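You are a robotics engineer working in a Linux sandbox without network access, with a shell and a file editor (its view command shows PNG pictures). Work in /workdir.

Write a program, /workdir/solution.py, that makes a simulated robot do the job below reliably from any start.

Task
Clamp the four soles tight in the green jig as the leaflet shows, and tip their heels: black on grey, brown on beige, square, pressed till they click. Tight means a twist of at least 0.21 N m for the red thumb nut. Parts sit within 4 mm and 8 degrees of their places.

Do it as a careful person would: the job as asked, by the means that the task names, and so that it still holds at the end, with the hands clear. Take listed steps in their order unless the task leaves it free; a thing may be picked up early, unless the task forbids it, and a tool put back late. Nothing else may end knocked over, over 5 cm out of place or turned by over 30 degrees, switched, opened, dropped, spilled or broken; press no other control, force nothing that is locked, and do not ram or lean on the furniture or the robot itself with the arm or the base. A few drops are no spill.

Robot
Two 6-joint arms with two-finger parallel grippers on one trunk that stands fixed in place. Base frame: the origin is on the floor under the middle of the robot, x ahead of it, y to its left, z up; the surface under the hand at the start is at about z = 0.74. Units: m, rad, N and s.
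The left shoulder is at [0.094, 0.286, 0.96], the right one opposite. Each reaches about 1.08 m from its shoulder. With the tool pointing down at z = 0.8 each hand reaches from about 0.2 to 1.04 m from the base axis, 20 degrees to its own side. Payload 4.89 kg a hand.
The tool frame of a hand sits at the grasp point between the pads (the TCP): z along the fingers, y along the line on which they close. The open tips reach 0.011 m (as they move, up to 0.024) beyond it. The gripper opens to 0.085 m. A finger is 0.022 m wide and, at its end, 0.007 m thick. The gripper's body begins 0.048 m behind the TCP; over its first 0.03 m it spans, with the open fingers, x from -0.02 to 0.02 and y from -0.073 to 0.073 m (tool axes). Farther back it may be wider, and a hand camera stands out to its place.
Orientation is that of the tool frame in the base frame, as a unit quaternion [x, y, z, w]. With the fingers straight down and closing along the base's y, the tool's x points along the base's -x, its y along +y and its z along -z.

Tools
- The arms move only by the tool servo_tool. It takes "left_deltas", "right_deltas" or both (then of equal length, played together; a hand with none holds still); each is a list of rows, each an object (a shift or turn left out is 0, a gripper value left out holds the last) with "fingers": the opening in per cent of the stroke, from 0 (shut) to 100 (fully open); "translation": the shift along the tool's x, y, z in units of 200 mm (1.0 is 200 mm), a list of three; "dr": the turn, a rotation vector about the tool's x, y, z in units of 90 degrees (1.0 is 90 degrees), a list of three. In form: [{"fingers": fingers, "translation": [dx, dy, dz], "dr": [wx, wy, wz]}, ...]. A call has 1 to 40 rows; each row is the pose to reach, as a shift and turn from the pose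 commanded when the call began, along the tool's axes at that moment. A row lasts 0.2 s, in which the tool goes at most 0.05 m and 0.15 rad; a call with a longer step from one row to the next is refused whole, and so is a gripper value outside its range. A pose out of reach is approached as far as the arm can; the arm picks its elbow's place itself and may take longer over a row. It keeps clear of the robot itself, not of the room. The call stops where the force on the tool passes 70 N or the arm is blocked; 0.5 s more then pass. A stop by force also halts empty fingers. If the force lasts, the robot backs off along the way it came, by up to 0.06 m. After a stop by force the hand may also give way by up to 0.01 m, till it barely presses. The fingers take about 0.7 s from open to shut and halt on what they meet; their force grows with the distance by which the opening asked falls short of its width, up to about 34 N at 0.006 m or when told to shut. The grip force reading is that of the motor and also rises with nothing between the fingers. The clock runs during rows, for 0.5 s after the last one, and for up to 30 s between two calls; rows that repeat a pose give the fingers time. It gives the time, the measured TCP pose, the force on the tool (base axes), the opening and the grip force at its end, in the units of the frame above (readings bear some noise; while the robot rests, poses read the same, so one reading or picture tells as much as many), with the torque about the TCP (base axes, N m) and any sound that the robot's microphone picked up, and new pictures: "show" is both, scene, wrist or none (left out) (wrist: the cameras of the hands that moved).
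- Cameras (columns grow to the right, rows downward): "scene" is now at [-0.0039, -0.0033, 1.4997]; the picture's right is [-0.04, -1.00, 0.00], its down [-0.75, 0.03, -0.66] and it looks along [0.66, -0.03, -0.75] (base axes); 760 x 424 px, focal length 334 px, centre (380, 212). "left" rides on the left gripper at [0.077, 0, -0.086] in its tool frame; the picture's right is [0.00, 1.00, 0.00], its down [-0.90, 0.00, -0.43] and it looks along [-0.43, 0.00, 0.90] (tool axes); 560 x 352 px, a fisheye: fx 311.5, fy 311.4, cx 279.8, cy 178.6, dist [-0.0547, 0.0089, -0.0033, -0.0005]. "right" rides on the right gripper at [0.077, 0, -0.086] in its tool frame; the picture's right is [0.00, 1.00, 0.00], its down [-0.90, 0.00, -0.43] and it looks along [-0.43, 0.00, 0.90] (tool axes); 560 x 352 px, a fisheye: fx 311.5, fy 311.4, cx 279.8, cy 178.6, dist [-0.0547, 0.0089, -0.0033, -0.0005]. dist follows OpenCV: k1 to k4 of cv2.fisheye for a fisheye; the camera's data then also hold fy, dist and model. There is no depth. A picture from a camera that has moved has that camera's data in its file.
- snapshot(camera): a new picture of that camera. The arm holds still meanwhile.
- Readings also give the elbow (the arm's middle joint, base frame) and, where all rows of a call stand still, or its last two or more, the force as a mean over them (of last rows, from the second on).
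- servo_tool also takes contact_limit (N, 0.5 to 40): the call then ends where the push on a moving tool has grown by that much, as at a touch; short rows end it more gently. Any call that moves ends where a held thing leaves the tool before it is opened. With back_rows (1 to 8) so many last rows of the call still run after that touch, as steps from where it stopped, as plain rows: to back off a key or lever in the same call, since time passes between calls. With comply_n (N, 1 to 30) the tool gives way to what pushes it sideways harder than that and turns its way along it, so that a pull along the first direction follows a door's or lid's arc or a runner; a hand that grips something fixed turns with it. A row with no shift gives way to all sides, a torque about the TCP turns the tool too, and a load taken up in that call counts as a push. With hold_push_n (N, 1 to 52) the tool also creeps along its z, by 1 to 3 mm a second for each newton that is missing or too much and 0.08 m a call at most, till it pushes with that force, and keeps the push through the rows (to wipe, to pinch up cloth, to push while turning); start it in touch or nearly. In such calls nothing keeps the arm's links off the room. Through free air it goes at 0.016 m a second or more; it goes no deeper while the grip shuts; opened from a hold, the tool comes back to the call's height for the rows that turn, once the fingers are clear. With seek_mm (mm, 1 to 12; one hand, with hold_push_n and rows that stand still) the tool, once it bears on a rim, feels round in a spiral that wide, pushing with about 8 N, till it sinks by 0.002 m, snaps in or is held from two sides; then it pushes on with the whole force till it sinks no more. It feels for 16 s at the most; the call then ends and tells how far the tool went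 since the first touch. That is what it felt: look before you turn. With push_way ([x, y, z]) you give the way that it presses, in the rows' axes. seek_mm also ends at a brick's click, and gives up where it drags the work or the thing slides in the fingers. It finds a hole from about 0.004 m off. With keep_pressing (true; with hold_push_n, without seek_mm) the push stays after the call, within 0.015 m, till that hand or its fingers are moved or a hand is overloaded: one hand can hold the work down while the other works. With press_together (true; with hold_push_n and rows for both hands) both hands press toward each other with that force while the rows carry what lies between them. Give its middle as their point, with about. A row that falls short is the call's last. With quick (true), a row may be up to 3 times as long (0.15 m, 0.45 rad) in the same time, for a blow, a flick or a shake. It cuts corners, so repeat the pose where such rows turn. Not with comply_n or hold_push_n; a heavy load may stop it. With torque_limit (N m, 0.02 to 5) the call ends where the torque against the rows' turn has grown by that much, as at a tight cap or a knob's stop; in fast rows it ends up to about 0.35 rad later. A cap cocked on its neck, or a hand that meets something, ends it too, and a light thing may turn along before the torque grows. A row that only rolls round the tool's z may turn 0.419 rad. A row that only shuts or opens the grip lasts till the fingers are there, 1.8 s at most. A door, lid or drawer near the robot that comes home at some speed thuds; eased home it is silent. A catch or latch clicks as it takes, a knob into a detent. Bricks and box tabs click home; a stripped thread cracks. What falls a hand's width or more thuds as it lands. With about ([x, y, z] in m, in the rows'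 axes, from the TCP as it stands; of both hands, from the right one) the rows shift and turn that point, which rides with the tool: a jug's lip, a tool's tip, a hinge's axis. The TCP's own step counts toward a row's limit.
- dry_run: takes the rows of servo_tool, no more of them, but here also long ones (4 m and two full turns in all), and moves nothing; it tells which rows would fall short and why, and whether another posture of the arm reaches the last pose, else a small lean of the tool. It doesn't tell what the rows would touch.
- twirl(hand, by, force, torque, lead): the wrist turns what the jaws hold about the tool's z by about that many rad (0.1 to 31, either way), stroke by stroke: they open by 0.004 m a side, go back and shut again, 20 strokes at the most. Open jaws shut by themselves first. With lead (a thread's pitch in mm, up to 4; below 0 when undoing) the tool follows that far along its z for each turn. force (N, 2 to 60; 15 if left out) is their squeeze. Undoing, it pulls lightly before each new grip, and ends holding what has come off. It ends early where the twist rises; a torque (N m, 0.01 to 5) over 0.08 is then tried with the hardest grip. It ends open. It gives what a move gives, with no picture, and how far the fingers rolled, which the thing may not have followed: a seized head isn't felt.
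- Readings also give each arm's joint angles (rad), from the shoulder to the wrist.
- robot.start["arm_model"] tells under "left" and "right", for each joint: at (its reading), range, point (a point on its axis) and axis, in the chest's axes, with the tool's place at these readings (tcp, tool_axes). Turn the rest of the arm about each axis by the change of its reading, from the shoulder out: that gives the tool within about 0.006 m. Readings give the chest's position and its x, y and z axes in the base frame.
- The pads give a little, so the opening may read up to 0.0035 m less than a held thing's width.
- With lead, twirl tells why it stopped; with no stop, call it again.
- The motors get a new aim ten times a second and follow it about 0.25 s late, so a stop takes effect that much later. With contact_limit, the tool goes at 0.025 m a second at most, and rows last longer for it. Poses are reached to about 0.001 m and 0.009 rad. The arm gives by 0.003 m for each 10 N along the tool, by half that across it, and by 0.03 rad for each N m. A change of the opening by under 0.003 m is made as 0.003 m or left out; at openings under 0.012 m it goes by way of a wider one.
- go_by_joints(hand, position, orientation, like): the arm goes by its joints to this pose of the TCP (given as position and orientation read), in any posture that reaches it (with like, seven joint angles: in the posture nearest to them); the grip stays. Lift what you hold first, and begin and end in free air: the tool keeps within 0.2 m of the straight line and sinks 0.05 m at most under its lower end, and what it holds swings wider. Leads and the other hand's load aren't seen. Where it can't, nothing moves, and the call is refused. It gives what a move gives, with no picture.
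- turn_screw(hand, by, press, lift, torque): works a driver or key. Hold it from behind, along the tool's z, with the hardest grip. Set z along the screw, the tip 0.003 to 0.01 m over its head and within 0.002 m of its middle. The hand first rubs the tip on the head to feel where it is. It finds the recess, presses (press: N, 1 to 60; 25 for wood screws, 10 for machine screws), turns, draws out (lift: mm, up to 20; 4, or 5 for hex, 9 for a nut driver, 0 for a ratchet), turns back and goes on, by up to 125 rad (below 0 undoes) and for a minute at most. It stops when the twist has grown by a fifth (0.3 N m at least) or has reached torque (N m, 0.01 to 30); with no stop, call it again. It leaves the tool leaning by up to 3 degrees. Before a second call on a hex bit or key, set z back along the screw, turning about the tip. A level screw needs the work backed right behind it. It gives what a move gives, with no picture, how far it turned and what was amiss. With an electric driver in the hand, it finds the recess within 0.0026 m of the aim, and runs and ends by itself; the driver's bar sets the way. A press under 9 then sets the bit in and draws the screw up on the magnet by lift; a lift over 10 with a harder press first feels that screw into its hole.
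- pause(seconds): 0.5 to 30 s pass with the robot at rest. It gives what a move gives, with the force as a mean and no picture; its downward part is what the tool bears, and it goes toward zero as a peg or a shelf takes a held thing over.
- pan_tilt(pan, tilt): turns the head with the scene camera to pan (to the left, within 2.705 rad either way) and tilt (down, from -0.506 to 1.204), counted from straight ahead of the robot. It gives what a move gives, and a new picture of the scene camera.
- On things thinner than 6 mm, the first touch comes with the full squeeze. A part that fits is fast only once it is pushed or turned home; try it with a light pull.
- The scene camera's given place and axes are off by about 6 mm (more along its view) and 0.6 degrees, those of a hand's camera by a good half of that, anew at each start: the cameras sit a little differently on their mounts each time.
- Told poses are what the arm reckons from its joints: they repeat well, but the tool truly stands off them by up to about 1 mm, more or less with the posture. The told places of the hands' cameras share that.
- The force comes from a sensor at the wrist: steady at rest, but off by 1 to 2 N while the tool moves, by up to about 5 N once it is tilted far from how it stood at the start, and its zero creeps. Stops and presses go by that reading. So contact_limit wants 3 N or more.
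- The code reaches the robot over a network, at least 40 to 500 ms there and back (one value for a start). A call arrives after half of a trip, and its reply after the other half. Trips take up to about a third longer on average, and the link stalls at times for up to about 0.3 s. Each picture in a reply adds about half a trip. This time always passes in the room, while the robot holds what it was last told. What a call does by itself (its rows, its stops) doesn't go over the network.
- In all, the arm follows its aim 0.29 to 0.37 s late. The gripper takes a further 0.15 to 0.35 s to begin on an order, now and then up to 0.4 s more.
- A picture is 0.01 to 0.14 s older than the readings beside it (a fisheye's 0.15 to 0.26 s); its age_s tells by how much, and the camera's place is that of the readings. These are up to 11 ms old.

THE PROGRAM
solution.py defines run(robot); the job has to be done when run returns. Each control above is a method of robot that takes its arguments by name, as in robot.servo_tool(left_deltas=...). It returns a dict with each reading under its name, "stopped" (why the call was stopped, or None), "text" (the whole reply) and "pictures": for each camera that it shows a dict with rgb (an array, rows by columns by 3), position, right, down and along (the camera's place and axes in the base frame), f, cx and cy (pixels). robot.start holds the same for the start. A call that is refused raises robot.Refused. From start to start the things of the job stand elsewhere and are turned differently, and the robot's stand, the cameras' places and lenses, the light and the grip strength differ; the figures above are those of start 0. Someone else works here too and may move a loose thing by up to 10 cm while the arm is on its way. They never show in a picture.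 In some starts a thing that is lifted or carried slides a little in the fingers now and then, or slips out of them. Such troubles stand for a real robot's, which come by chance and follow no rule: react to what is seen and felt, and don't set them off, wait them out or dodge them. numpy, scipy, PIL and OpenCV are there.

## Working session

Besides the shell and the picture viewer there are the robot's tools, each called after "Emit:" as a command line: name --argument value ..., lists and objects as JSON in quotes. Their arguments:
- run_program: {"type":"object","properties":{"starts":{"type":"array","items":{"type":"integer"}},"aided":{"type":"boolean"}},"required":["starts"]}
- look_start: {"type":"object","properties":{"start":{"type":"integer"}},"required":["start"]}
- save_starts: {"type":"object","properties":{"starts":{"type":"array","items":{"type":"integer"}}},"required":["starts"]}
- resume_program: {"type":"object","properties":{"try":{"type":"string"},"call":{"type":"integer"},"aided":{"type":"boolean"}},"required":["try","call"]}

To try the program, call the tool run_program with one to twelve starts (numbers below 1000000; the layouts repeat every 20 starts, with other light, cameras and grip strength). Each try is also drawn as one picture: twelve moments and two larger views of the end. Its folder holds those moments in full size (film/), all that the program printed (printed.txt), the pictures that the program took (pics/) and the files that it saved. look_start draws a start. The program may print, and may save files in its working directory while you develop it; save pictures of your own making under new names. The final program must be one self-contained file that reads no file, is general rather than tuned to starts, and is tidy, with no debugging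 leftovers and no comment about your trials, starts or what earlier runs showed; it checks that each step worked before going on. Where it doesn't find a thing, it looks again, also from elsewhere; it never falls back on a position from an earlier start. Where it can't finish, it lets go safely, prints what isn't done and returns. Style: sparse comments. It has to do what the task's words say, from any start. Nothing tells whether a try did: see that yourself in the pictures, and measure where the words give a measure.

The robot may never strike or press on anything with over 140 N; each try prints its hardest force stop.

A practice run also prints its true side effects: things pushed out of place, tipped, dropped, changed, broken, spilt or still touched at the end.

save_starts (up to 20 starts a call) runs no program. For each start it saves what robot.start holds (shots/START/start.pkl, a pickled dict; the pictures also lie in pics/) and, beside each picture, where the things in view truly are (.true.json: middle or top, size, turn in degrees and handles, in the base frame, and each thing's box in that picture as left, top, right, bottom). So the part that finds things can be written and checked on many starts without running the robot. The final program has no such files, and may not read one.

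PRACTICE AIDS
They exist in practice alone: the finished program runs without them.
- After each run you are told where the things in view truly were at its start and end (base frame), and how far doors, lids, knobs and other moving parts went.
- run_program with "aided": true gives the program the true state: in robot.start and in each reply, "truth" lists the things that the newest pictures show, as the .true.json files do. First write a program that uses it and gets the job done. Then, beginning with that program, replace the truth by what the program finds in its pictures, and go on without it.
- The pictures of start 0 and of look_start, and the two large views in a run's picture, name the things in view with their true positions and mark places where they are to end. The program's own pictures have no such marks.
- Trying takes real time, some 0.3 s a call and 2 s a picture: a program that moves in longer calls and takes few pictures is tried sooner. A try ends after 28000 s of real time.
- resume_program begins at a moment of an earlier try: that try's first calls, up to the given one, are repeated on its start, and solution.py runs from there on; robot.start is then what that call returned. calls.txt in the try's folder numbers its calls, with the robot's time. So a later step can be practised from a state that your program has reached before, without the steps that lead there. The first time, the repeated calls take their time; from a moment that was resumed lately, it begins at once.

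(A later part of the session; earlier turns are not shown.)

```bash
cd /workdir && cat src/g_hands.py src/h_job.py; cat dev/exp_debug.py dev/lg.sh dev/build.sh
```

```text
# ---------------------------------------------------------------- choosing a grasp

Move = collections.namedtuple("Move", "arm axis grasp opening release parting seating")
CRAMPED = {9: 0.0, 6: 0.03, 4: 0.1, 3: 0.2, 2: 0.4, 1: 0.7, 0: 1.2}
DETOUR = 4.0


def pinch(part, axis, pitch, roll, depth):
    """The tool's pose with the pads round the part's point and their lowest corner that far below it."""
    sine, cosine = abs(math.sin(pitch)), math.cos(pitch)
    aside = (0.011 - depth / (sine + cosine)) * min(1, abs(pitch) / 0.45)
    beyond = (depth - (0.011 - aside) * sine) / cosine
    roll += np.clip(math.asin(axis[2]), -0.35, 0.35)
    pose = tool_pose(apply(part.pose, part.point), math.atan2(-axis[0], axis[1]), 0, roll) @ placed([0, 0, 0], 0, -pitch)
    return pose @ placed([-math.copysign(aside, pitch), 0, beyond - finger_reach(part.width)])


def hold_of(tool, part, axis):
    """The part's pose in the tool's frame once the pads have squared and centred it."""
    hold, across = inverse(tool) @ part.pose, axis @ tool[:3, :3]
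    turn = turned(math.atan2(across[0], across[1]) * UP)
    return rigid(turn @ hold[:3, :3], apply(hold, part.point) * [1, 0, 1]) @ placed(-part.point)


def awkwardness(arm, tool):
    yaw, pitch, roll = np.abs(tool_angles(tool))
    return 0.1 * yaw + 1.5 * (pitch + roll) - 0.3 * arm.outward * tool[1, 3]


class Planner:
    """Finds the roomiest way for one of the arms to take a part to its seat, or else to a free spot."""

    def __init__(self, bench, part):
        self.bench, self.part, self.terrain, self.known = bench, part, bench.terrain(part), {}
        self.spots = self.free_spots()

    def free_spots(self):
        """Places on the bare table before the jig, within the reach of both arms, with yaws for the tool."""
        bench, small = self.bench, isinstance(self.part, Small)
        ground = np.vstack([skin(solid, 0.01) for solid in self.part.room]) * (1 if small else 1.15)
        spots = []
        for x, y in itertools.product((-0.25, -0.3, -0.35, -0.4), np.arange(-0.25, 0.26, 0.05)):
            spot = np.array([bench.jig[0, 3] + x, y, TABLE])
            points = apply(placed(spot, math.pi / 2), ground)
            if (self.terrain.heights(points, 9).max() < TABLE + 0.001 and apart(spot, self.part.place) > 0.03 * self.part.upright()
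                    and all(bench.on_table(spot + corner, 0.02) for corner in (points.min(0) - spot, points.max(0) - spot))):
                spots.append((abs(y) + abs(x + 0.3) + 0.3 * apart(spot, self.part.place), spot))
        shared = (spot for _, spot in sorted(spots, key=lambda pair: pair[0])
                  if all(arm.posture(tool_pose(spot + 0.05 * UP)) is not None for arm in bench.arms))
        yaws = np.radians([0, 60, -60, 120, -120] if small else [90, -90])
        return list(itertools.product(itertools.islice(shared, 2), yaws))

    def fit_hand(self, arm, tool, openings):
        """The cost of having the hand there, and the opening that suits the place."""
        key = arm.side, openings, (tool[:3] + 0.1234).round(3).tobytes()
            self.known[key] = math.inf, None
            if all(arm.posture(shifted(tool, rise * UP)) is not None for rise in (0.08, 0)):
                for rank, opening in enumerate(openings):
                    points = np.vstack([hand_points(opening), hand_points(self.part.width)])
                    room = self.terrain.clearance(apply(tool, points))
                    cost = 0.25 * rank + CRAMPED.get(room, 1.5 - 2 * room)
                    if room > -4 and cost < self.known[key][0]:
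                        self.known[key] = cost, opening

    def releases(self, arm, hold, seating):
        part = self.part
        for turn in part.turns if seating else ():
            yield 0.0, arm.jig @ part.seat @ placed(part.proud * UP, turn) @ inverse(hold), True
        for (spot, yaw), (pitch, roll, cost) in itertools.product(self.spots, part.ways_down(hold)):
            tool = tool_pose([0, 0, 0], yaw, pitch, roll)
            points = apply(tool @ hold, np.vstack(part.solids))
            yield DETOUR + cost, shifted(tool, spot - np.r_[(tool @ hold)[:2, 3], points[:, 2].min()]), False

    def best(self, seating, favourite=None):
        part, grasps = self.part, []
        for axis, pitch, roll, (rank, depth) in itertools.product(part.grip_axes(), part.leans(), part.rolls, enumerate(part.depths)):
            tool = pinch(part, axis, pitch, roll, depth)
            grasps += [(0.3 * rank + awkwardness(arm, tool) - 0.5 * (arm is favourite), arm, axis, tool) for arm in self.bench.arms]
        best, least = None, math.inf
        for cost, arm, axis, tool in sorted(grasps, key=lambda grasp: grasp[0]):
            if cost + DETOUR * (not seating) - 0.15 > least:
                break
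            cramped, opening = self.fit_hand(arm, tool, part.openings)
            if opening is None:
                continue
            releases = [(cost + cramped + more + awkwardness(arm, release) + 0.1 * np.linalg.norm(turn_of(inverse(tool) @ release)),
                         release, seats) for more, release, seats in self.releases(arm, hold_of(tool, part, axis), seating)
                        if -release[2, 2] > 0.35]
            for total, release, seats in sorted(releases, key=lambda option: option[0]):
                if total >= least:
                    break
                cramped, parting = self.fit_hand(arm, release, part.partings or part.openings)
                if total + cramped < least:
                    best, least = Move(arm, axis, tool, opening, release, parting, seats), total + cramped
        if best is None:
            raise Trouble(f"the {part.name} can't be got at")
        return best


# ---------------------------------------------------------------- the job

TIGHT = 0.3
PITCH = 1.25
PRESSES = (20, 30, 40, 50)


class Job(Bench):
    def __init__(self, robot):
        super().__init__(robot)
        self.tries = collections.Counter()

    def steps(self):
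        """What is left to do, in the leaflet's order: its name, how it is done and whether all else waits for it."""
        for part in [self.leaflet] + self.parts:
            if part.pose is None:
                yield f"find the {part.name}", (self.survey,), False
        for part in self.soles + [self.bar] + self.nuts:
            if not part.fast and not (part.seen and part.sits()):
                for other in self.in_the_way(part):
                    yield f"move the {other.name} aside", (self.put_aside, other), False
                yield f"put the {part.name} in its place", (self.put, part), True
        for twists in (1, 2):
            for nut in self.nuts:
                if nut.twists < twists:
                    yield "tighten a red nut", (self.tighten, nut), True
        for tip, sole in zip(self.tips, self.soles):
            if not tip.fast:
                if not (tip.seen and tip.sits()):
                    yield f"set a {tip.name} on the {sole.name}", (self.put, tip), False
                else:
                    yield f"press the {tip.name} into the {sole.name}", (self.press, tip), False

    def work(self):
        while True:
            for name, (act, *parts), vital in self.steps():
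                known = all(part.pose is not None for part in parts)
                if known and self.tries[(act, *parts)] < (5 if act in (self.survey, self.put_aside) else 12):
                    break
                if vital:
                    return
            else:
                return
            self.tries[(act, *parts)] += 1
            try:
                act(*parts)
            except Trouble as trouble:
                print(f"Trying to {name}: {trouble}.")
                self.let_go()

    def in_the_way(self, part):
        """Loose parts that lie on this one or in its seat, and small ones that stand where long ones are to pass."""
        long = [other for other in self.soles + [self.bar] if other.pose is not None and not other.sits()]
        room = [apply(other.pose, solid) for other in long for solid in other.room]
        room += [apply(self.jig, PLATE * 1.05) for _ in long[:1]]
        for other in self.parts:
            if other is part or other.pose is None or other.fast or part.pose is None or part.sits():
                continue
            if isinstance(other, Small):
                blocks = overlap(other.standing(), room)
            else:
                above = apply(other.pose, other.point)[2] > apply(part.pose, part.point)[2] + 0.008
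                seated = [apply(self.jig @ part.seat, solid) for solid in part.solids]
                blocks = (above and overlap(other.standing(), part.standing())
                          or not other.sits() and overlap(other.standing(), seated))
            if blocks:
                yield other

    def nearest_arm(self, place):
        able = [arm for arm in self.arms if arm.posture(tool_pose(place + 0.1 * UP)) is not None]
        return min(able or self.arms, key=lambda arm: 0.1 * arm.parked - arm.outward * place[1])

    def put(self, part):
        if part.sits():
            self.inspect(self.nearest_arm(part.place), part)
        else:
            self.bring(part, True)

    def put_aside(self, part):
        self.bring(part, False)

    def find_hole(self, arm, tip):
        """Takes the tip's seat from the ring in its heel."""
        sole = self.soles[self.tips.index(tip)]
        if arm is not None:
            self.inspect(arm, sole)
        tip.seat = inverse(sole.frame) @ sole.pose @ placed(RING + 0.0025 * UP)

    def bring(self, part, seating):
        """Takes the part to its seat, or aside where that isn't asked or no hand can do it in one go."""
        if seating and isinstance(part, Tip):
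            self.find_hole(None, part)
        move, looked = Planner(self, part).best(seating), []
        while move.arm not in looked:
            if move.seating and isinstance(part, Tip):
                self.find_hole(move.arm, part)
            self.inspect(move.arm, part, move.grasp)
            looked.append(move.arm)
            if seating and (part.sits() or any(self.tries[self.put_aside, other] == 0 for other in self.in_the_way(part))):
                return
            move = Planner(self, part).best(seating, move.arm)
        if not part.seen:
            raise Trouble(f"the {part.name} is out of sight")
        arm, planned = move.arm, hold_of(move.grasp, part, move.axis)
        self.take(arm, part, move)
        self.set_down(arm, move.release @ planned @ inverse(arm.hold), move.parting, move.seating)
        if move.seating:
            self.inspect(arm, part)

    def take(self, arm, part, move):
        there = arm.coordinates(move.grasp)
        level = self.terrain().level([there, there], hand_points(move.opening), 0.008)
        hover = shifted(move.grasp, max(0.024, level - there[2]) * UP)
        self.go(arm, hover, move.opening)
        arm.settle(hover)
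        short = arm.lower(move.grasp[2, 3], 5, 0.003)
        if short > 0.003:
            part.seen = False
            raise Trouble(f"the fingers met something above the {part.name}")
        arm.settle(shifted(move.grasp, (short + 0.001) * UP) if arm.stopped else move.grasp, 0.0008)
        arm.grip(0)
        part.seen = False
        if not part.widths[0] < arm.opening < part.widths[1]:
            arm.grip(move.opening)
            raise Trouble(f"the {part.name} wasn't caught")
        arm.load, arm.hold, arm.origin = part, hold_of(arm.pose, part, move.axis), (arm.pose, move.opening)

    def check_load(self, arm):
        part = arm.load
        part.pose, part.frame = arm.pose @ arm.hold, arm.jig
        if arm.opening < part.widths[0] or "left the tool" in arm.stopped:
            arm.grip(0)
        if arm.opening < part.widths[0]:
            arm.load = None
            for other in self.parts:
                other.seen &= other.fast or other.pose is None or apart(other.place, part.place) > 0.3
            self.seek(arm, part)
            raise Trouble(f"the {part.name} slipped out")

    def carry(self, arm, goal):
        """Brings the load to just above the goal, along a low way."""
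        part, terrain = arm.load, self.terrain(arm.load)
        load = apply(arm.hold, np.vstack([skin(solid, 0.006) for solid in part.solids]))
        points, there = np.vstack([hand_points(part.width), load]), arm.coordinates(goal)
        hover = shifted(goal, max(0.012, terrain.level([there, there], points, 0.008) - there[2]) * UP)
        for _ in range(4):
            corners = route(arm, hover, terrain, points, 0.014, self.lanes())
            arrived = arm.follow(corners[:1], step=0.015, rest=0) and arm.follow(corners[1:], step=0.03)
            self.check_load(arm)
            if arrived:
                arm.settle(hover)
                self.check_load(arm)
                return
        raise Trouble(f"the {part.name} was held up on its way")

    def set_down(self, arm, goal, opening, seating):
        part = arm.load
        self.carry(arm, goal)
        short = arm.lower(goal[2, 3] - 0.005, part.touch, part.pace) - 0.005
        for reach in (3, 5) if seating else ():
            self.check_load(arm)
            if short < 0.0035:
                break
            arm.push(10, 5, seek_mm=reach)
            short = arm.lower(goal[2, 3] - 0.005, part.touch, part.pace) - 0.005
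        self.check_load(arm)
        if seating and short > 0.0035 and isinstance(part, Small):
            raise Trouble(f"the {part.name} doesn't go in")
        arm.load = None
        arm.grip(opening)
        arm.shift(0.03 * UP, step=0.015, rest=0)

    def let_go(self):
        """Leaves no load in a hand: it goes back to where it came from."""
        for arm in self.arms:
            for _ in range(2):
                try:
                    if arm.load is not None:
                        self.set_down(arm, *arm.origin, False)
                except Trouble as trouble:
                    print(f"Putting a part back: {trouble}.")
            if arm.load is not None:
                arm.lower(TABLE + 0.025, 4, 0.004)
                arm.grip(arm.origin[1])
                arm.load = None

    def tighten(self, nut):
        stud = (self.jig @ nut.seat)[:3, 3]
        arm = self.nearest_arm(stud)
        for part in self.soles + [self.bar, nut]:
            part.fast = True
        height = nut.off_seat()[2, 3]
        grasp = tool_pose(apply(arm.jig @ nut.seat, (height + finger_reach(nut.width) - 0.006) * UP))
        self.go(arm, shifted(grasp, 0.024 * UP), nut.openings[0])
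        arm.settle(shifted(grasp, 0.024 * UP))
        if arm.lower(grasp[2, 3], 5, 0.003) > 0.003:
            raise Trouble("the fingers met something above the nut")
        arm.settle(grasp)
        for _ in range(6):
            arm.twirl(12, TIGHT)
            tight = "torque asked for" in arm.stopped
            grasp = tool_pose([*grasp[:2, 3], max(arm.pose[2, 3], grasp[2, 3] - height - 0.002)], tool_angles(arm.pose)[0])
            if tight:
                break
            arm.settle(grasp)
        arm.grip(nut.openings[0])
        arm.shift(0.03 * UP, step=0.015, rest=0)
        self.inspect(arm, nut)
        if not tight or nut.off_seat()[2, 3] > 0.003:
            raise Trouble("the nut isn't down yet")
        nut.twists += 1

    def press(self, tip):
        arm = self.nearest_arm(tip.place)
        top = apply(arm.jig @ inverse(tip.frame) @ tip.pose, 0.0025 * UP)
        touch = tool_pose(top + finger_reach(0) * UP)
        self.go(arm, shifted(touch, 0.012 * UP), 0.0)
        arm.grip(0)
        arm.settle(shifted(touch, 0.012 * UP))
        tip.seen = False
        arm.lower(touch[2, 3] - 0.008, 3, 0.002)
        for force in PRESSES:
            arm.push(force, 10)
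            clicked = "heard" in arm.reply["text"]
            if clicked:
                break
        arm.shift(0.07 * UP)
        self.inspect(arm, tip)
        sunk = tip.off_seat()[2, 3] < 0.002
        if not (tip.sits() and (clicked or sunk)):
            raise Trouble(f"the {tip.name} didn't click")
        tip.fast = True

    def finish(self):
        self.let_go()
        for arm in sorted(self.arms, key=lambda arm: arm.parked):
            try:
                self.park(arm)
            except Trouble as trouble:
                print(f"Drawing back: {trouble}.")
        undone = dict.fromkeys(name for name, _, _ in self.steps())
        print("Not done: " + "; ".join(undone) + "." if undone else "The soles are clamped and the heels are tipped.")


def run(robot):
    job = Job(robot)
    try:
        job.work()
    finally:
        job.finish()


# ---- debug wrapper (development only)
import time as _time, pickle as _pickle
np.set_printoptions(precision=4, suppress=True, linewidth=200)
_S = dict(n=0, t=0, truth={}, shots=[], cpu=_time.process_time())
_print = print
_LOG = open('log.txt', 'w')
def _log(*a): _print('[%d %.0fs]' % (_S['n'], _S['t']), *a, file=_LOG, flush=True)
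def print(*a): _log('!!', *a); _print(*a)
class _Robot:
    def __init__(s, r): s.r = r; s.start = r.start; s.Refused = r.Refused
    def __getattr__(s, name):
        def call(**k):
            _S['n'] += 1
            r = getattr(s.r, name)(**k); _S['t'] = r.get('t', _S['t'])
            extra = [l for l in r['text'].split('\n') if not l.startswith(('left_', 'right_', 'chest', 'head', 't:')) and 'pics/' not in l and 'picture' not in l and 'joints allow' not in l]
            opts = {a: b for a, b in k.items() if 'deltas' not in a and a not in ('show', 'push_way')}
            side = k.get('hand') or ('left' if 'left_deltas' in k else 'right')
            if extra or opts and name != 'pan_tilt' and list(opts) != ['contact_limit']:
                _log('   ', name, opts, side, np.array(r[side + '_position']), 'F', r[side + '_contact_force'], 'w', r[side + '_gripper_width'], '|'.join(e.split('; the commanded')[0].replace('the force on the tool changed by as much as was asked', 'touch') for e in extra)[:230])
            return r
        return call
def _truth(thing, truth, pose):
    key = {'clamp bar': 'clamp bar', 'red nut': 'red thumb', 'tip holder': 'tip holder', 'leaflet': 'leaflet', 'black tip': 'black peg', 'brown tip': 'brown peg'}.get(thing.name, thing.name[:-5])
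    ts = [t for t in truth or [] if key in t['name']]
    if not ts: return ''
    t = min(ts, key=lambda t: np.linalg.norm(t['centre'] - pose[:3, 3]))
    P = placed(t['centre'], np.radians(t['yaw']))
    if isinstance(thing, Sole): P = P @ placed([0, .0012 if 'left' in thing.name else -.0012, -.023], np.pi)
    if isinstance(thing, Nut): P = P @ placed([0, 0, .0033])
    if isinstance(thing, Tip): P = P @ placed([0, 0, .006])
    per = {Sole: 360, Bar: 180, Tip: 90}.get(type(thing), .001)
    return 'TRUE err %s yaw %.1f tilt %s' % (np.round((pose - P)[:3, 3] * 1000, 1), wrapped(np.degrees(heading(pose)) - np.degrees(heading(P)), per), t['tilt'])
def _off(thing, pose, frame):
    if thing.seat is None or frame is None: return ''
    o = inverse(frame @ thing.seat) @ pose
    return 'seat %s %.1f' % (np.round(o[:3, 3] * 1000, 1), wrapped(np.degrees(heading(o)), 360 / len(thing.turns))) if np.linalg.norm(o[:3, 3]) < .03 else ''
def _wrap(cls, name, before=None, after=None):
    old = getattr(cls, name)
    def new(self, *a, **k):
        if before: before(self, *a, **k)
        r = old(self, *a, **k)
        if after: after(self, r, *a, **k)
        return r
    setattr(cls, name, new)
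def _pic(self, v):
    v.truth = self.reply.get('truth'); v.side = self.side
    v.shot = dict(side=self.side, pic=self.reply['pictures'][self.side], tool=self.pose, w=self.opening, truth=v.truth, mount=self.lens.mount, call=_S['n'])
_wrap(Arm, 'picture', after=_pic)
def _measured(self, r, views, thing):
    arm = [a for a in self.arms if a.side == views[0].side][0]
    _log('  saw', thing.name, 'q%.2f' % r[1], r[0][:3, 3], 'yaw %.0f tilt %.1f' % (np.degrees(heading(r[0])), np.degrees(tilt(r[0]))), 'moved %.1f' % (1000 * np.linalg.norm(r[0][:3, 3] - thing.place)), _off(thing, r[0], arm.jig), _truth(thing, views[-1].truth, r[0]))
    if r[1] < thing.support + .05 or tilt(r[0]) > .1:
        _S['shots'].append(dict(name=thing.name, prior=thing.pose, pose=r[0], q=r[1], views=[v.shot for v in views]))
_wrap(Bench, 'measure', after=_measured)
_wrap(Bench, 'survey', after=lambda self, r: _pickle.dump(dict(clutter=self.clutter, table=self.table, jig=self.jig, things=[(t.name, t.pose) for t in self.things]), open('map%d.pkl' % self.rounds, 'wb')))
_wrap(Bench, 'survey', after=lambda self, r: _log('SURVEY jig', self.jig[:2, 3], [(t.name, None if t.pose is None else np.round(t.place, 3).tolist()) for t in self.things]))
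_wrap(Bench, 'seek', before=lambda self, arm, t: _log('SEEK', t.name, t.place), after=lambda self, r, arm, t: _log('  found', t.place))
for _n in ('put', 'put_aside', 'tighten', 'press'):
    _wrap(Job, _n, before=lambda self, p, n=_n: _log(n.upper(), p.name, p.place, 'cpu %.0f' % (_time.process_time() - _S['cpu'])))
_wrap(Job, 'take', before=lambda self, arm, p, m: _log('  take', arm.side, m.grasp[:3, 3], np.round(tool_angles(m.grasp), 2), m.opening, '->', m.release[:3, 3], np.round(tool_angles(m.release), 2), m.parting, m.seating),
      after=lambda self, r, arm, p, m: _log('  held w', arm.opening, 'off', np.round((arm.pose - m.grasp)[:3, 3] * 1000, 1)))
def _hover(self, r, arm, g):
    t = ''
    if 'truth' in self.robot.start:
        arm.servo([{}], show='both'); t = _truth(arm.load, arm.reply['truth'], arm.pose @ arm.hold)
    _log('  hover off', np.round((arm.pose - g)[:3, 3] * 1000, 1), 'w', arm.opening, t)
_wrap(Job, 'carry', after=_hover)
_run = run
def run(robot):
    try: _run(_Robot(robot))
    finally:
        _log('END cpu %.0f' % (_time.process_time() - _S['cpu']))
        _pickle.dump(dict(start={k: v for k, v in robot.start.items()}, shots=_S['shots']), open('odd.pkl', 'wb'))
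#!/bin/bash
# usage: lg.sh run_dir [grep pattern]
grep -v "SURVEY\|nowhere to be seen" /workdir/runs/$1/log.txt | sed -e 's/servo_tool //; s/stopped in row [0-9]* ([a-z]* hand): //; s/the [a-z]* tool went since the first touch/went/; s/it sank and bears again, or is held from two sides/sank/; s/hold_push_n/push/; s/contact_limit/cl/' -e 's/  */ /g; s/\[ /[/g; s/ \]/]/g' | grep -- "${2:-.}" | cut -c1-${3:-190}
#!/bin/bash
cd /workdir; cat src/*.py > solution.py; for f in "$@"; do cat dev/$f >> solution.py; done; python3 -m py_compile solution.py
```

```bash
cd /workdir; ls runs; ls runs/023_start200 runs/023_start203; tail -60 runs/023_start200/log.txt | cut -c1-220
```

```text
002_start0
003_start0
004_start0
005_start0
006_start0
007_start0
008_start0
008_start17
008_start3
009_start0
010_start0
011_start0
012_start20
013_start40
013_start60
014_start60
015_start60
016_start0
017_start100
018_start101
018_start102
018_start103
018_start104
018_start105
018_start106
018_start107
018_start108
018_start109
018_start110
019_start111
019_start112
019_start113
019_start114
019_start115
019_start116
019_start117
019_start118
019_start119
020_start120
020_start132
021_start200
021_start205
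022_start200
022_start203
023_start200
023_start203
runs/023_start200:
calls.txt
film
film.png
log.txt
map1.pkl
odd.pkl
pics
printed.txt
solution.py

runs/023_start203:
calls.txt
film
film.png
log.txt
map1.pkl
odd.pkl
pics
printed.txt
solution.py
[286 1120s] PUT black tip [ 0.8618 -0.4273  0.7534] cpu 52
[289 1135s]   saw right grey sole q0.99 [0.6189 0.047  0.7516] yaw 1 tilt 0.2 moved 0.3 seat [ 0.7 -0.3 -0.4] 0.5 TRUE err [-0.1 -0.2 -0.4] yaw 0.5 tilt 0
[291 1143s]   saw black tip q0.81 [ 0.8622 -0.4271  0.7541] yaw -24 tilt 0.0 moved 0.9  TRUE err [ 0.2 -0.1  0.1] yaw 0.1 tilt 0
[291 1143s]   take right [ 0.8622 -0.4271  0.773 ] [-0.42  0.   -0.  ] 0.028 -> [0.7244 0.0477 0.8243] [0.01 0.   0.  ] 0.028 True
[295 1151s]   held w 0.0181 off [-0.8 -0.5 -0.3]
[299 1161s]   hover off [ 0.5  0.4 14.2] w 0.0181 TRUE err [ 1.   0.1 -0.4] yaw 0.5 tilt 0
[300 1165s]     servo_tool {'contact_limit': 3} right [0.7244 0.0484 0.828 ] F [0.5, 0.2, -0.4] w 0.0181 stopped in row 15 (right hand): touch
[301 1176s]     servo_tool {'hold_push_n': 10, 'seek_mm': 3} right [0.7222 0.0456 0.8242] F [0.6, 0.5, 0.0] w 0.0181 the right tool went since the first touch: [-0.0023, -0.0026, -0.003]|stopped in row 5 (right hand): it
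[302 1178s]     servo_tool {'contact_limit': 3} right [0.7222 0.0459 0.8241] F [0.4, 0.4, -0.2] w 0.0181 stopped in row 4 (right hand): touch
[306 1186s]   saw black tip q0.77 [0.7232 0.0464 0.8045] yaw 1 tilt 0.0 moved 1.0 seat [-1.3 -1.4  4.6] 0.8 TRUE err [ 0.2  0.4 -1.5] yaw 0.3 tilt 2
[306 1186s] PRESS black tip [0.7232 0.0464 0.8045] cpu 54
[312 1197s]     servo_tool {'contact_limit': 3} right [0.7234 0.0469 0.8319] F [0.1, -0.5, 0.1] w 0.0 stopped in row 9 (right hand): touch
[313 1200s]     servo_tool {'hold_push_n': 20} right [0.7236 0.0474 0.8306] F [-4.8, -0.7, 19.6] w 0.0 
[314 1203s]     servo_tool {'hold_push_n': 30} right [0.7239 0.0469 0.826 ] F [-4.4, -2.6, 28.7] w 0.0 heard: snap
[317 1210s]   saw black tip q0.73 [0.7238 0.0467 0.7997] yaw 0 tilt 0.0 moved 4.9 seat [-0.7 -1.  -0.2] -0.2 TRUE err [-0.2 -0.3 -0.3] yaw -0.7 tilt 0
[317 1210s] PUT brown tip [0.356  0.0009 0.7542] cpu 55
[319 1217s]   saw left beige sole q0.93 [ 0.6184 -0.0471  0.7521] yaw -0 tilt 0.3 moved 0.4 seat [0.2 0.5 0.1] -0.4 TRUE err [-0.6  0.1  0.1] yaw -0.4 tilt 0
[321 1224s]   saw brown tip q0.87 [0.3558 0.0012 0.7541] yaw 0 tilt 0.0 moved 0.3  TRUE err [-0.2  0.2  0.1] yaw 0.1 tilt 0
[321 1224s]   take right [0.3558 0.0012 0.773 ] [ 0. -0.  0.] 0.028 -> [ 0.7239 -0.0475  0.8249] [-0.01  0.   -0.  ] 0.028 True
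[325 1232s]   held w 0.0181 off [-0.5  0.  -0.3]
[328 1240s]   hover off [-0.2 -0.4 14.5] w 0.0181 TRUE err [-0.2  0.1 -0.5] yaw -0.3 tilt 0
[329 1244s]     servo_tool {'contact_limit': 3} right [ 0.7237 -0.048   0.8278] F [0.1, -0.3, -0.1] w 0.0181 stopped in row 13 (right hand): touch
[333 1252s]   saw brown tip q0.79 [ 0.7244 -0.0478  0.8083] yaw -0 tilt 0.0 moved 1.0 seat [ 0.5 -0.2  7.7] 0.1 TRUE err [ 0.4  0.2 -1.7] yaw -0.2 tilt 0
[333 1252s] PRESS brown tip [ 0.7244 -0.0478  0.8083] cpu 56
[336 1260s]     servo_tool {'contact_limit': 3} right [ 0.7245 -0.0481  0.8352] F [-0.1, 0.0, -0.5] w 0.0 stopped in row 9 (right hand): touch
[337 1262s]     servo_tool {'hold_push_n': 20} right [ 0.7248 -0.0475  0.8262] F [-5.9, -3.4, 20.8] w 0.0 heard: snap
[340 1270s]   saw brown tip q0.78 [ 0.7244 -0.0474  0.8002] yaw -0 tilt 0.0 moved 8.0 seat [ 0.5  0.2 -0.3] 0.3 TRUE err [-0.6  0.6  0.2] yaw -0.1 tilt 0
[340 1270s] PUT brown tip [ 0.9037 -0.2679  0.7538] cpu 57
[342 1277s]   saw right beige sole q0.91 [ 0.6182 -0.1427  0.7521] yaw 0 tilt 0.2 moved 0.5 seat [-0.   0.   0.1] 0.2 TRUE err [0.2 0.1 0.1] yaw 0.2 tilt 0
[344 1289s]   saw brown tip q0.72 [ 0.9039 -0.2678  0.7541] yaw -12 tilt 0.0 moved 0.3  TRUE err [-0.1  0.2  0.1] yaw 0.3 tilt 0
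[344 1289s]   take right [ 0.9039 -0.2678  0.773 ] [1.37 0.   0.  ] 0.028 -> [ 0.7237 -0.1425  0.8249] [0. 0. 0.] 0.028 True
[347 1296s]   held w 0.0181 off [ 0.8  0.2 -0.4]
[349 1299s]     servo_tool {} right [ 0.8403 -0.2231  0.8444] F [0.1, 0.6, -1.6] w 0.0 stopped in row 4 (right hand): the held thing left the tool
[350 1300s] SEEK brown tip [ 0.8402 -0.2234  0.8259]
[354 1315s]   found [ 0.7272 -0.023   0.7688]
[354 1315s] !! Trying to set a brown tip on the right beige sole: the brown tip slipped out.
[354 1315s] PUT brown tip [ 0.7272 -0.023   0.7688] cpu 59
[354 1315s] !! Trying to set a brown tip on the right beige sole: the brown tip can't be got at.
[354 1315s] PUT brown tip [ 0.7272 -0.023   0.7688] cpu 60
[354 1315s] !! Trying to set a brown tip on the right beige sole: the brown tip can't be got at.
[354 1315s] PUT brown tip [ 0.7272 -0.023   0.7688] cpu 61
[354 1315s] !! Trying to set a brown tip on the right beige sole: the brown tip can't be got at.
[354 1315s] PUT brown tip [ 0.7272 -0.023   0.7688] cpu 62
[354 1315s] !! Trying to set a brown tip on the right beige sole: the brown tip can't be got at.
[354 1315s] PUT brown tip [ 0.7272 -0.023   0.7688] cpu 63
[354 1315s] !! Trying to set a brown tip on the right beige sole: the brown tip can't be got at.
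[354 1315s] PUT brown tip [ 0.7272 -0.023   0.7688] cpu 64
[354 1315s] !! Trying to set a brown tip on the right beige sole: the brown tip can't be got at.
[354 1315s] PUT brown tip [ 0.7272 -0.023   0.7688] cpu 65
[354 1315s] !! Trying to set a brown tip on the right beige sole: the brown tip can't be got at.
[354 1315s] PUT brown tip [ 0.7272 -0.023   0.7688] cpu 66
[354 1315s] !! Trying to set a brown tip on the right beige sole: the brown tip can't be got at.
[354 1315s] PUT brown tip [ 0.7272 -0.023   0.7688] cpu 67
[354 1315s] !! Trying to set a brown tip on the right beige sole: the brown tip can't be got at.
[354 1315s] PUT brown tip [ 0.7272 -0.023   0.7688] cpu 69
[354 1315s] !! Trying to set a brown tip on the right beige sole: the brown tip can't be got at.
[354 1315s] PUT brown tip [ 0.7272 -0.023   0.7688] cpu 70
[354 1315s] !! Trying to set a brown tip on the right beige sole: the brown tip can't be got at.
[355 1332s] !! Not done: set a brown tip on the right beige sole.
[355 1332s] END cpu 71
```

```bash
cd /workdir && ls runs/023_start200/film runs/023_start200/pics | tail -30; tail -12 runs/023_start200/calls.txt; cat runs/023_start200/printed.txt | tail -40 | cut -c1-250
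```

```text
364_right.json
364_right.png
365_right.json
365_right.png
373_right.json
373_right.png
373_scene.json
373_scene.png
377_right.json
377_right.png
378_right.json
378_right.png
384_right.json
384_right.png
385_right.json
385_right.png
386_right.json
386_right.png
387_right.json
387_right.png
388_right.json
388_right.png
389_right.json
389_right.png
397_right.json
397_right.png
398_right.json
398_right.png
400_right.json
400_right.png
344 1289.3 s servo_tool
345 1291.7 s servo_tool
346 1294.7 s servo_tool
347 1296.1 s servo_tool
348 1298.0 s servo_tool
349 1299.4 s servo_tool
350 1300.4 s servo_tool
351 1301.5 s servo_tool
352 1305.0 s servo_tool
353 1309.0 s servo_tool
354 1314.8 s servo_tool
355 1332.0 s servo_tool
Trying to set a black tip on the left grey sole: the black tip wasn't caught.
Trying to set a brown tip on the right beige sole: the brown tip slipped out.
Trying to set a brown tip on the right beige sole: the brown tip can't be got at.
Trying to set a brown tip on the right beige sole: the brown tip can't be got at.
Trying to set a brown tip on the right beige sole: the brown tip can't be got at.
Trying to set a brown tip on the right beige sole: the brown tip can't be got at.
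Trying to set a brown tip on the right beige sole: the brown tip can't be got at.
Trying to set a brown tip on the right beige sole: the brown tip can't be got at.
Trying to set a brown tip on the right beige sole: the brown tip can't be got at.
Trying to set a brown tip on the right beige sole: the brown tip can't be got at.
Trying to set a brown tip on the right beige sole: the brown tip can't be got at.
Trying to set a brown tip on the right beige sole: the brown tip can't be got at.
Trying to set a brown tip on the right beige sole: the brown tip can't be got at.
Not done: set a brown tip on the right beige sole.
```

View /workdir/runs/023_start200/film.png

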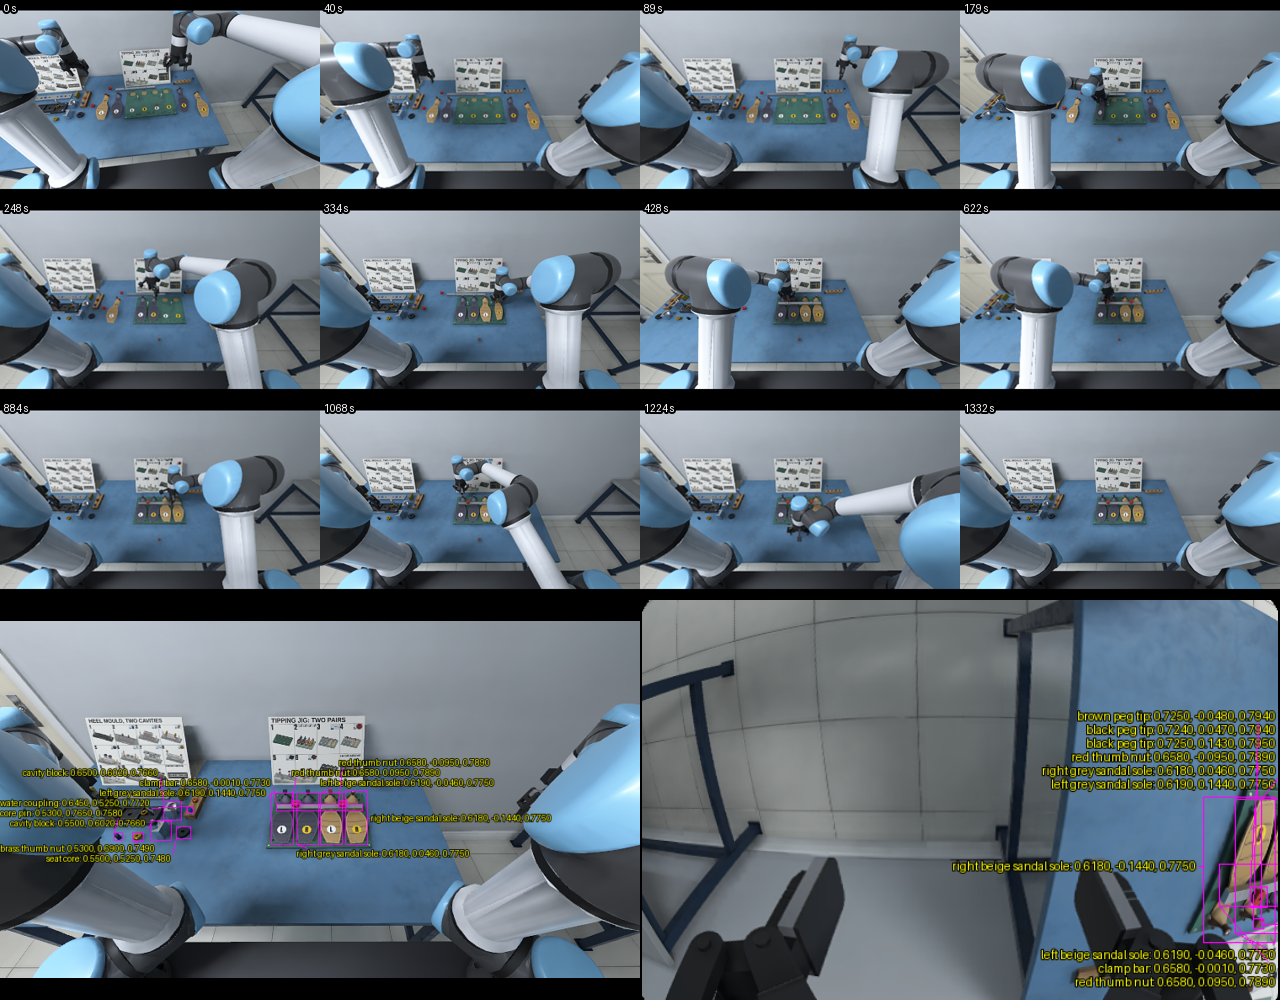

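```bash
cd /workdir && cat dev/mont.py | head -30; python3 - <<'E'
import cv2, numpy as np
ims=[cv2.imread(f'runs/023_start200/pics/{n}_right.png')[::-1,::-1] for n in (389,397,398,400)]
m=np.vstack([np.hstack(ims[:2]),np.hstack(ims[2:])])
cv2.imwrite('v/m.png',cv2.resize(m,None,fx=1.4,fy=1.4,interpolation=cv2.INTER_CUBIC))
E
```

```text
import sys,pickle,cv2,numpy as np
def load(f):
    if f.endswith('.png'): return cv2.imread(f)
    d=pickle.load(open(f,'rb')); r=d.get('r',d)
    p=list(r['pictures'].values())[0]
    return p['rgb'][:,:,::-1].copy()
def mont(out,files,cols=2,scale=1.5,rot=True):
    ims=[]
    for f in files:
        im=load(f) if isinstance(f,str) else f
        if rot: im=np.ascontiguousarray(im[::-1,::-1])
        im=cv2.resize(im,None,fx=scale,fy=scale,interpolation=cv2.INTER_CUBIC)
        if isinstance(f,str): cv2.putText(im,f.split('/')[-1],(5,18),0,.55,(0,255,255),1)
        ims.append(im)
    h=max(i.shape[0] for i in ims); w=max(i.shape[1] for i in ims)
    ims=[cv2.copyMakeBorder(i,0,h-i.shape[0],0,w-i.shape[1],0) for i in ims]
    while len(ims)%cols: ims.append(np.zeros_like(ims[0]))
    cv2.imwrite(out,np.vstack([np.hstack(ims[i:i+cols]) for i in range(0,len(ims),cols)]))
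if __name__=='__main__':
    mont(sys.argv[1],sys.argv[4:],int(sys.argv[2]),float(sys.argv[3]))
```

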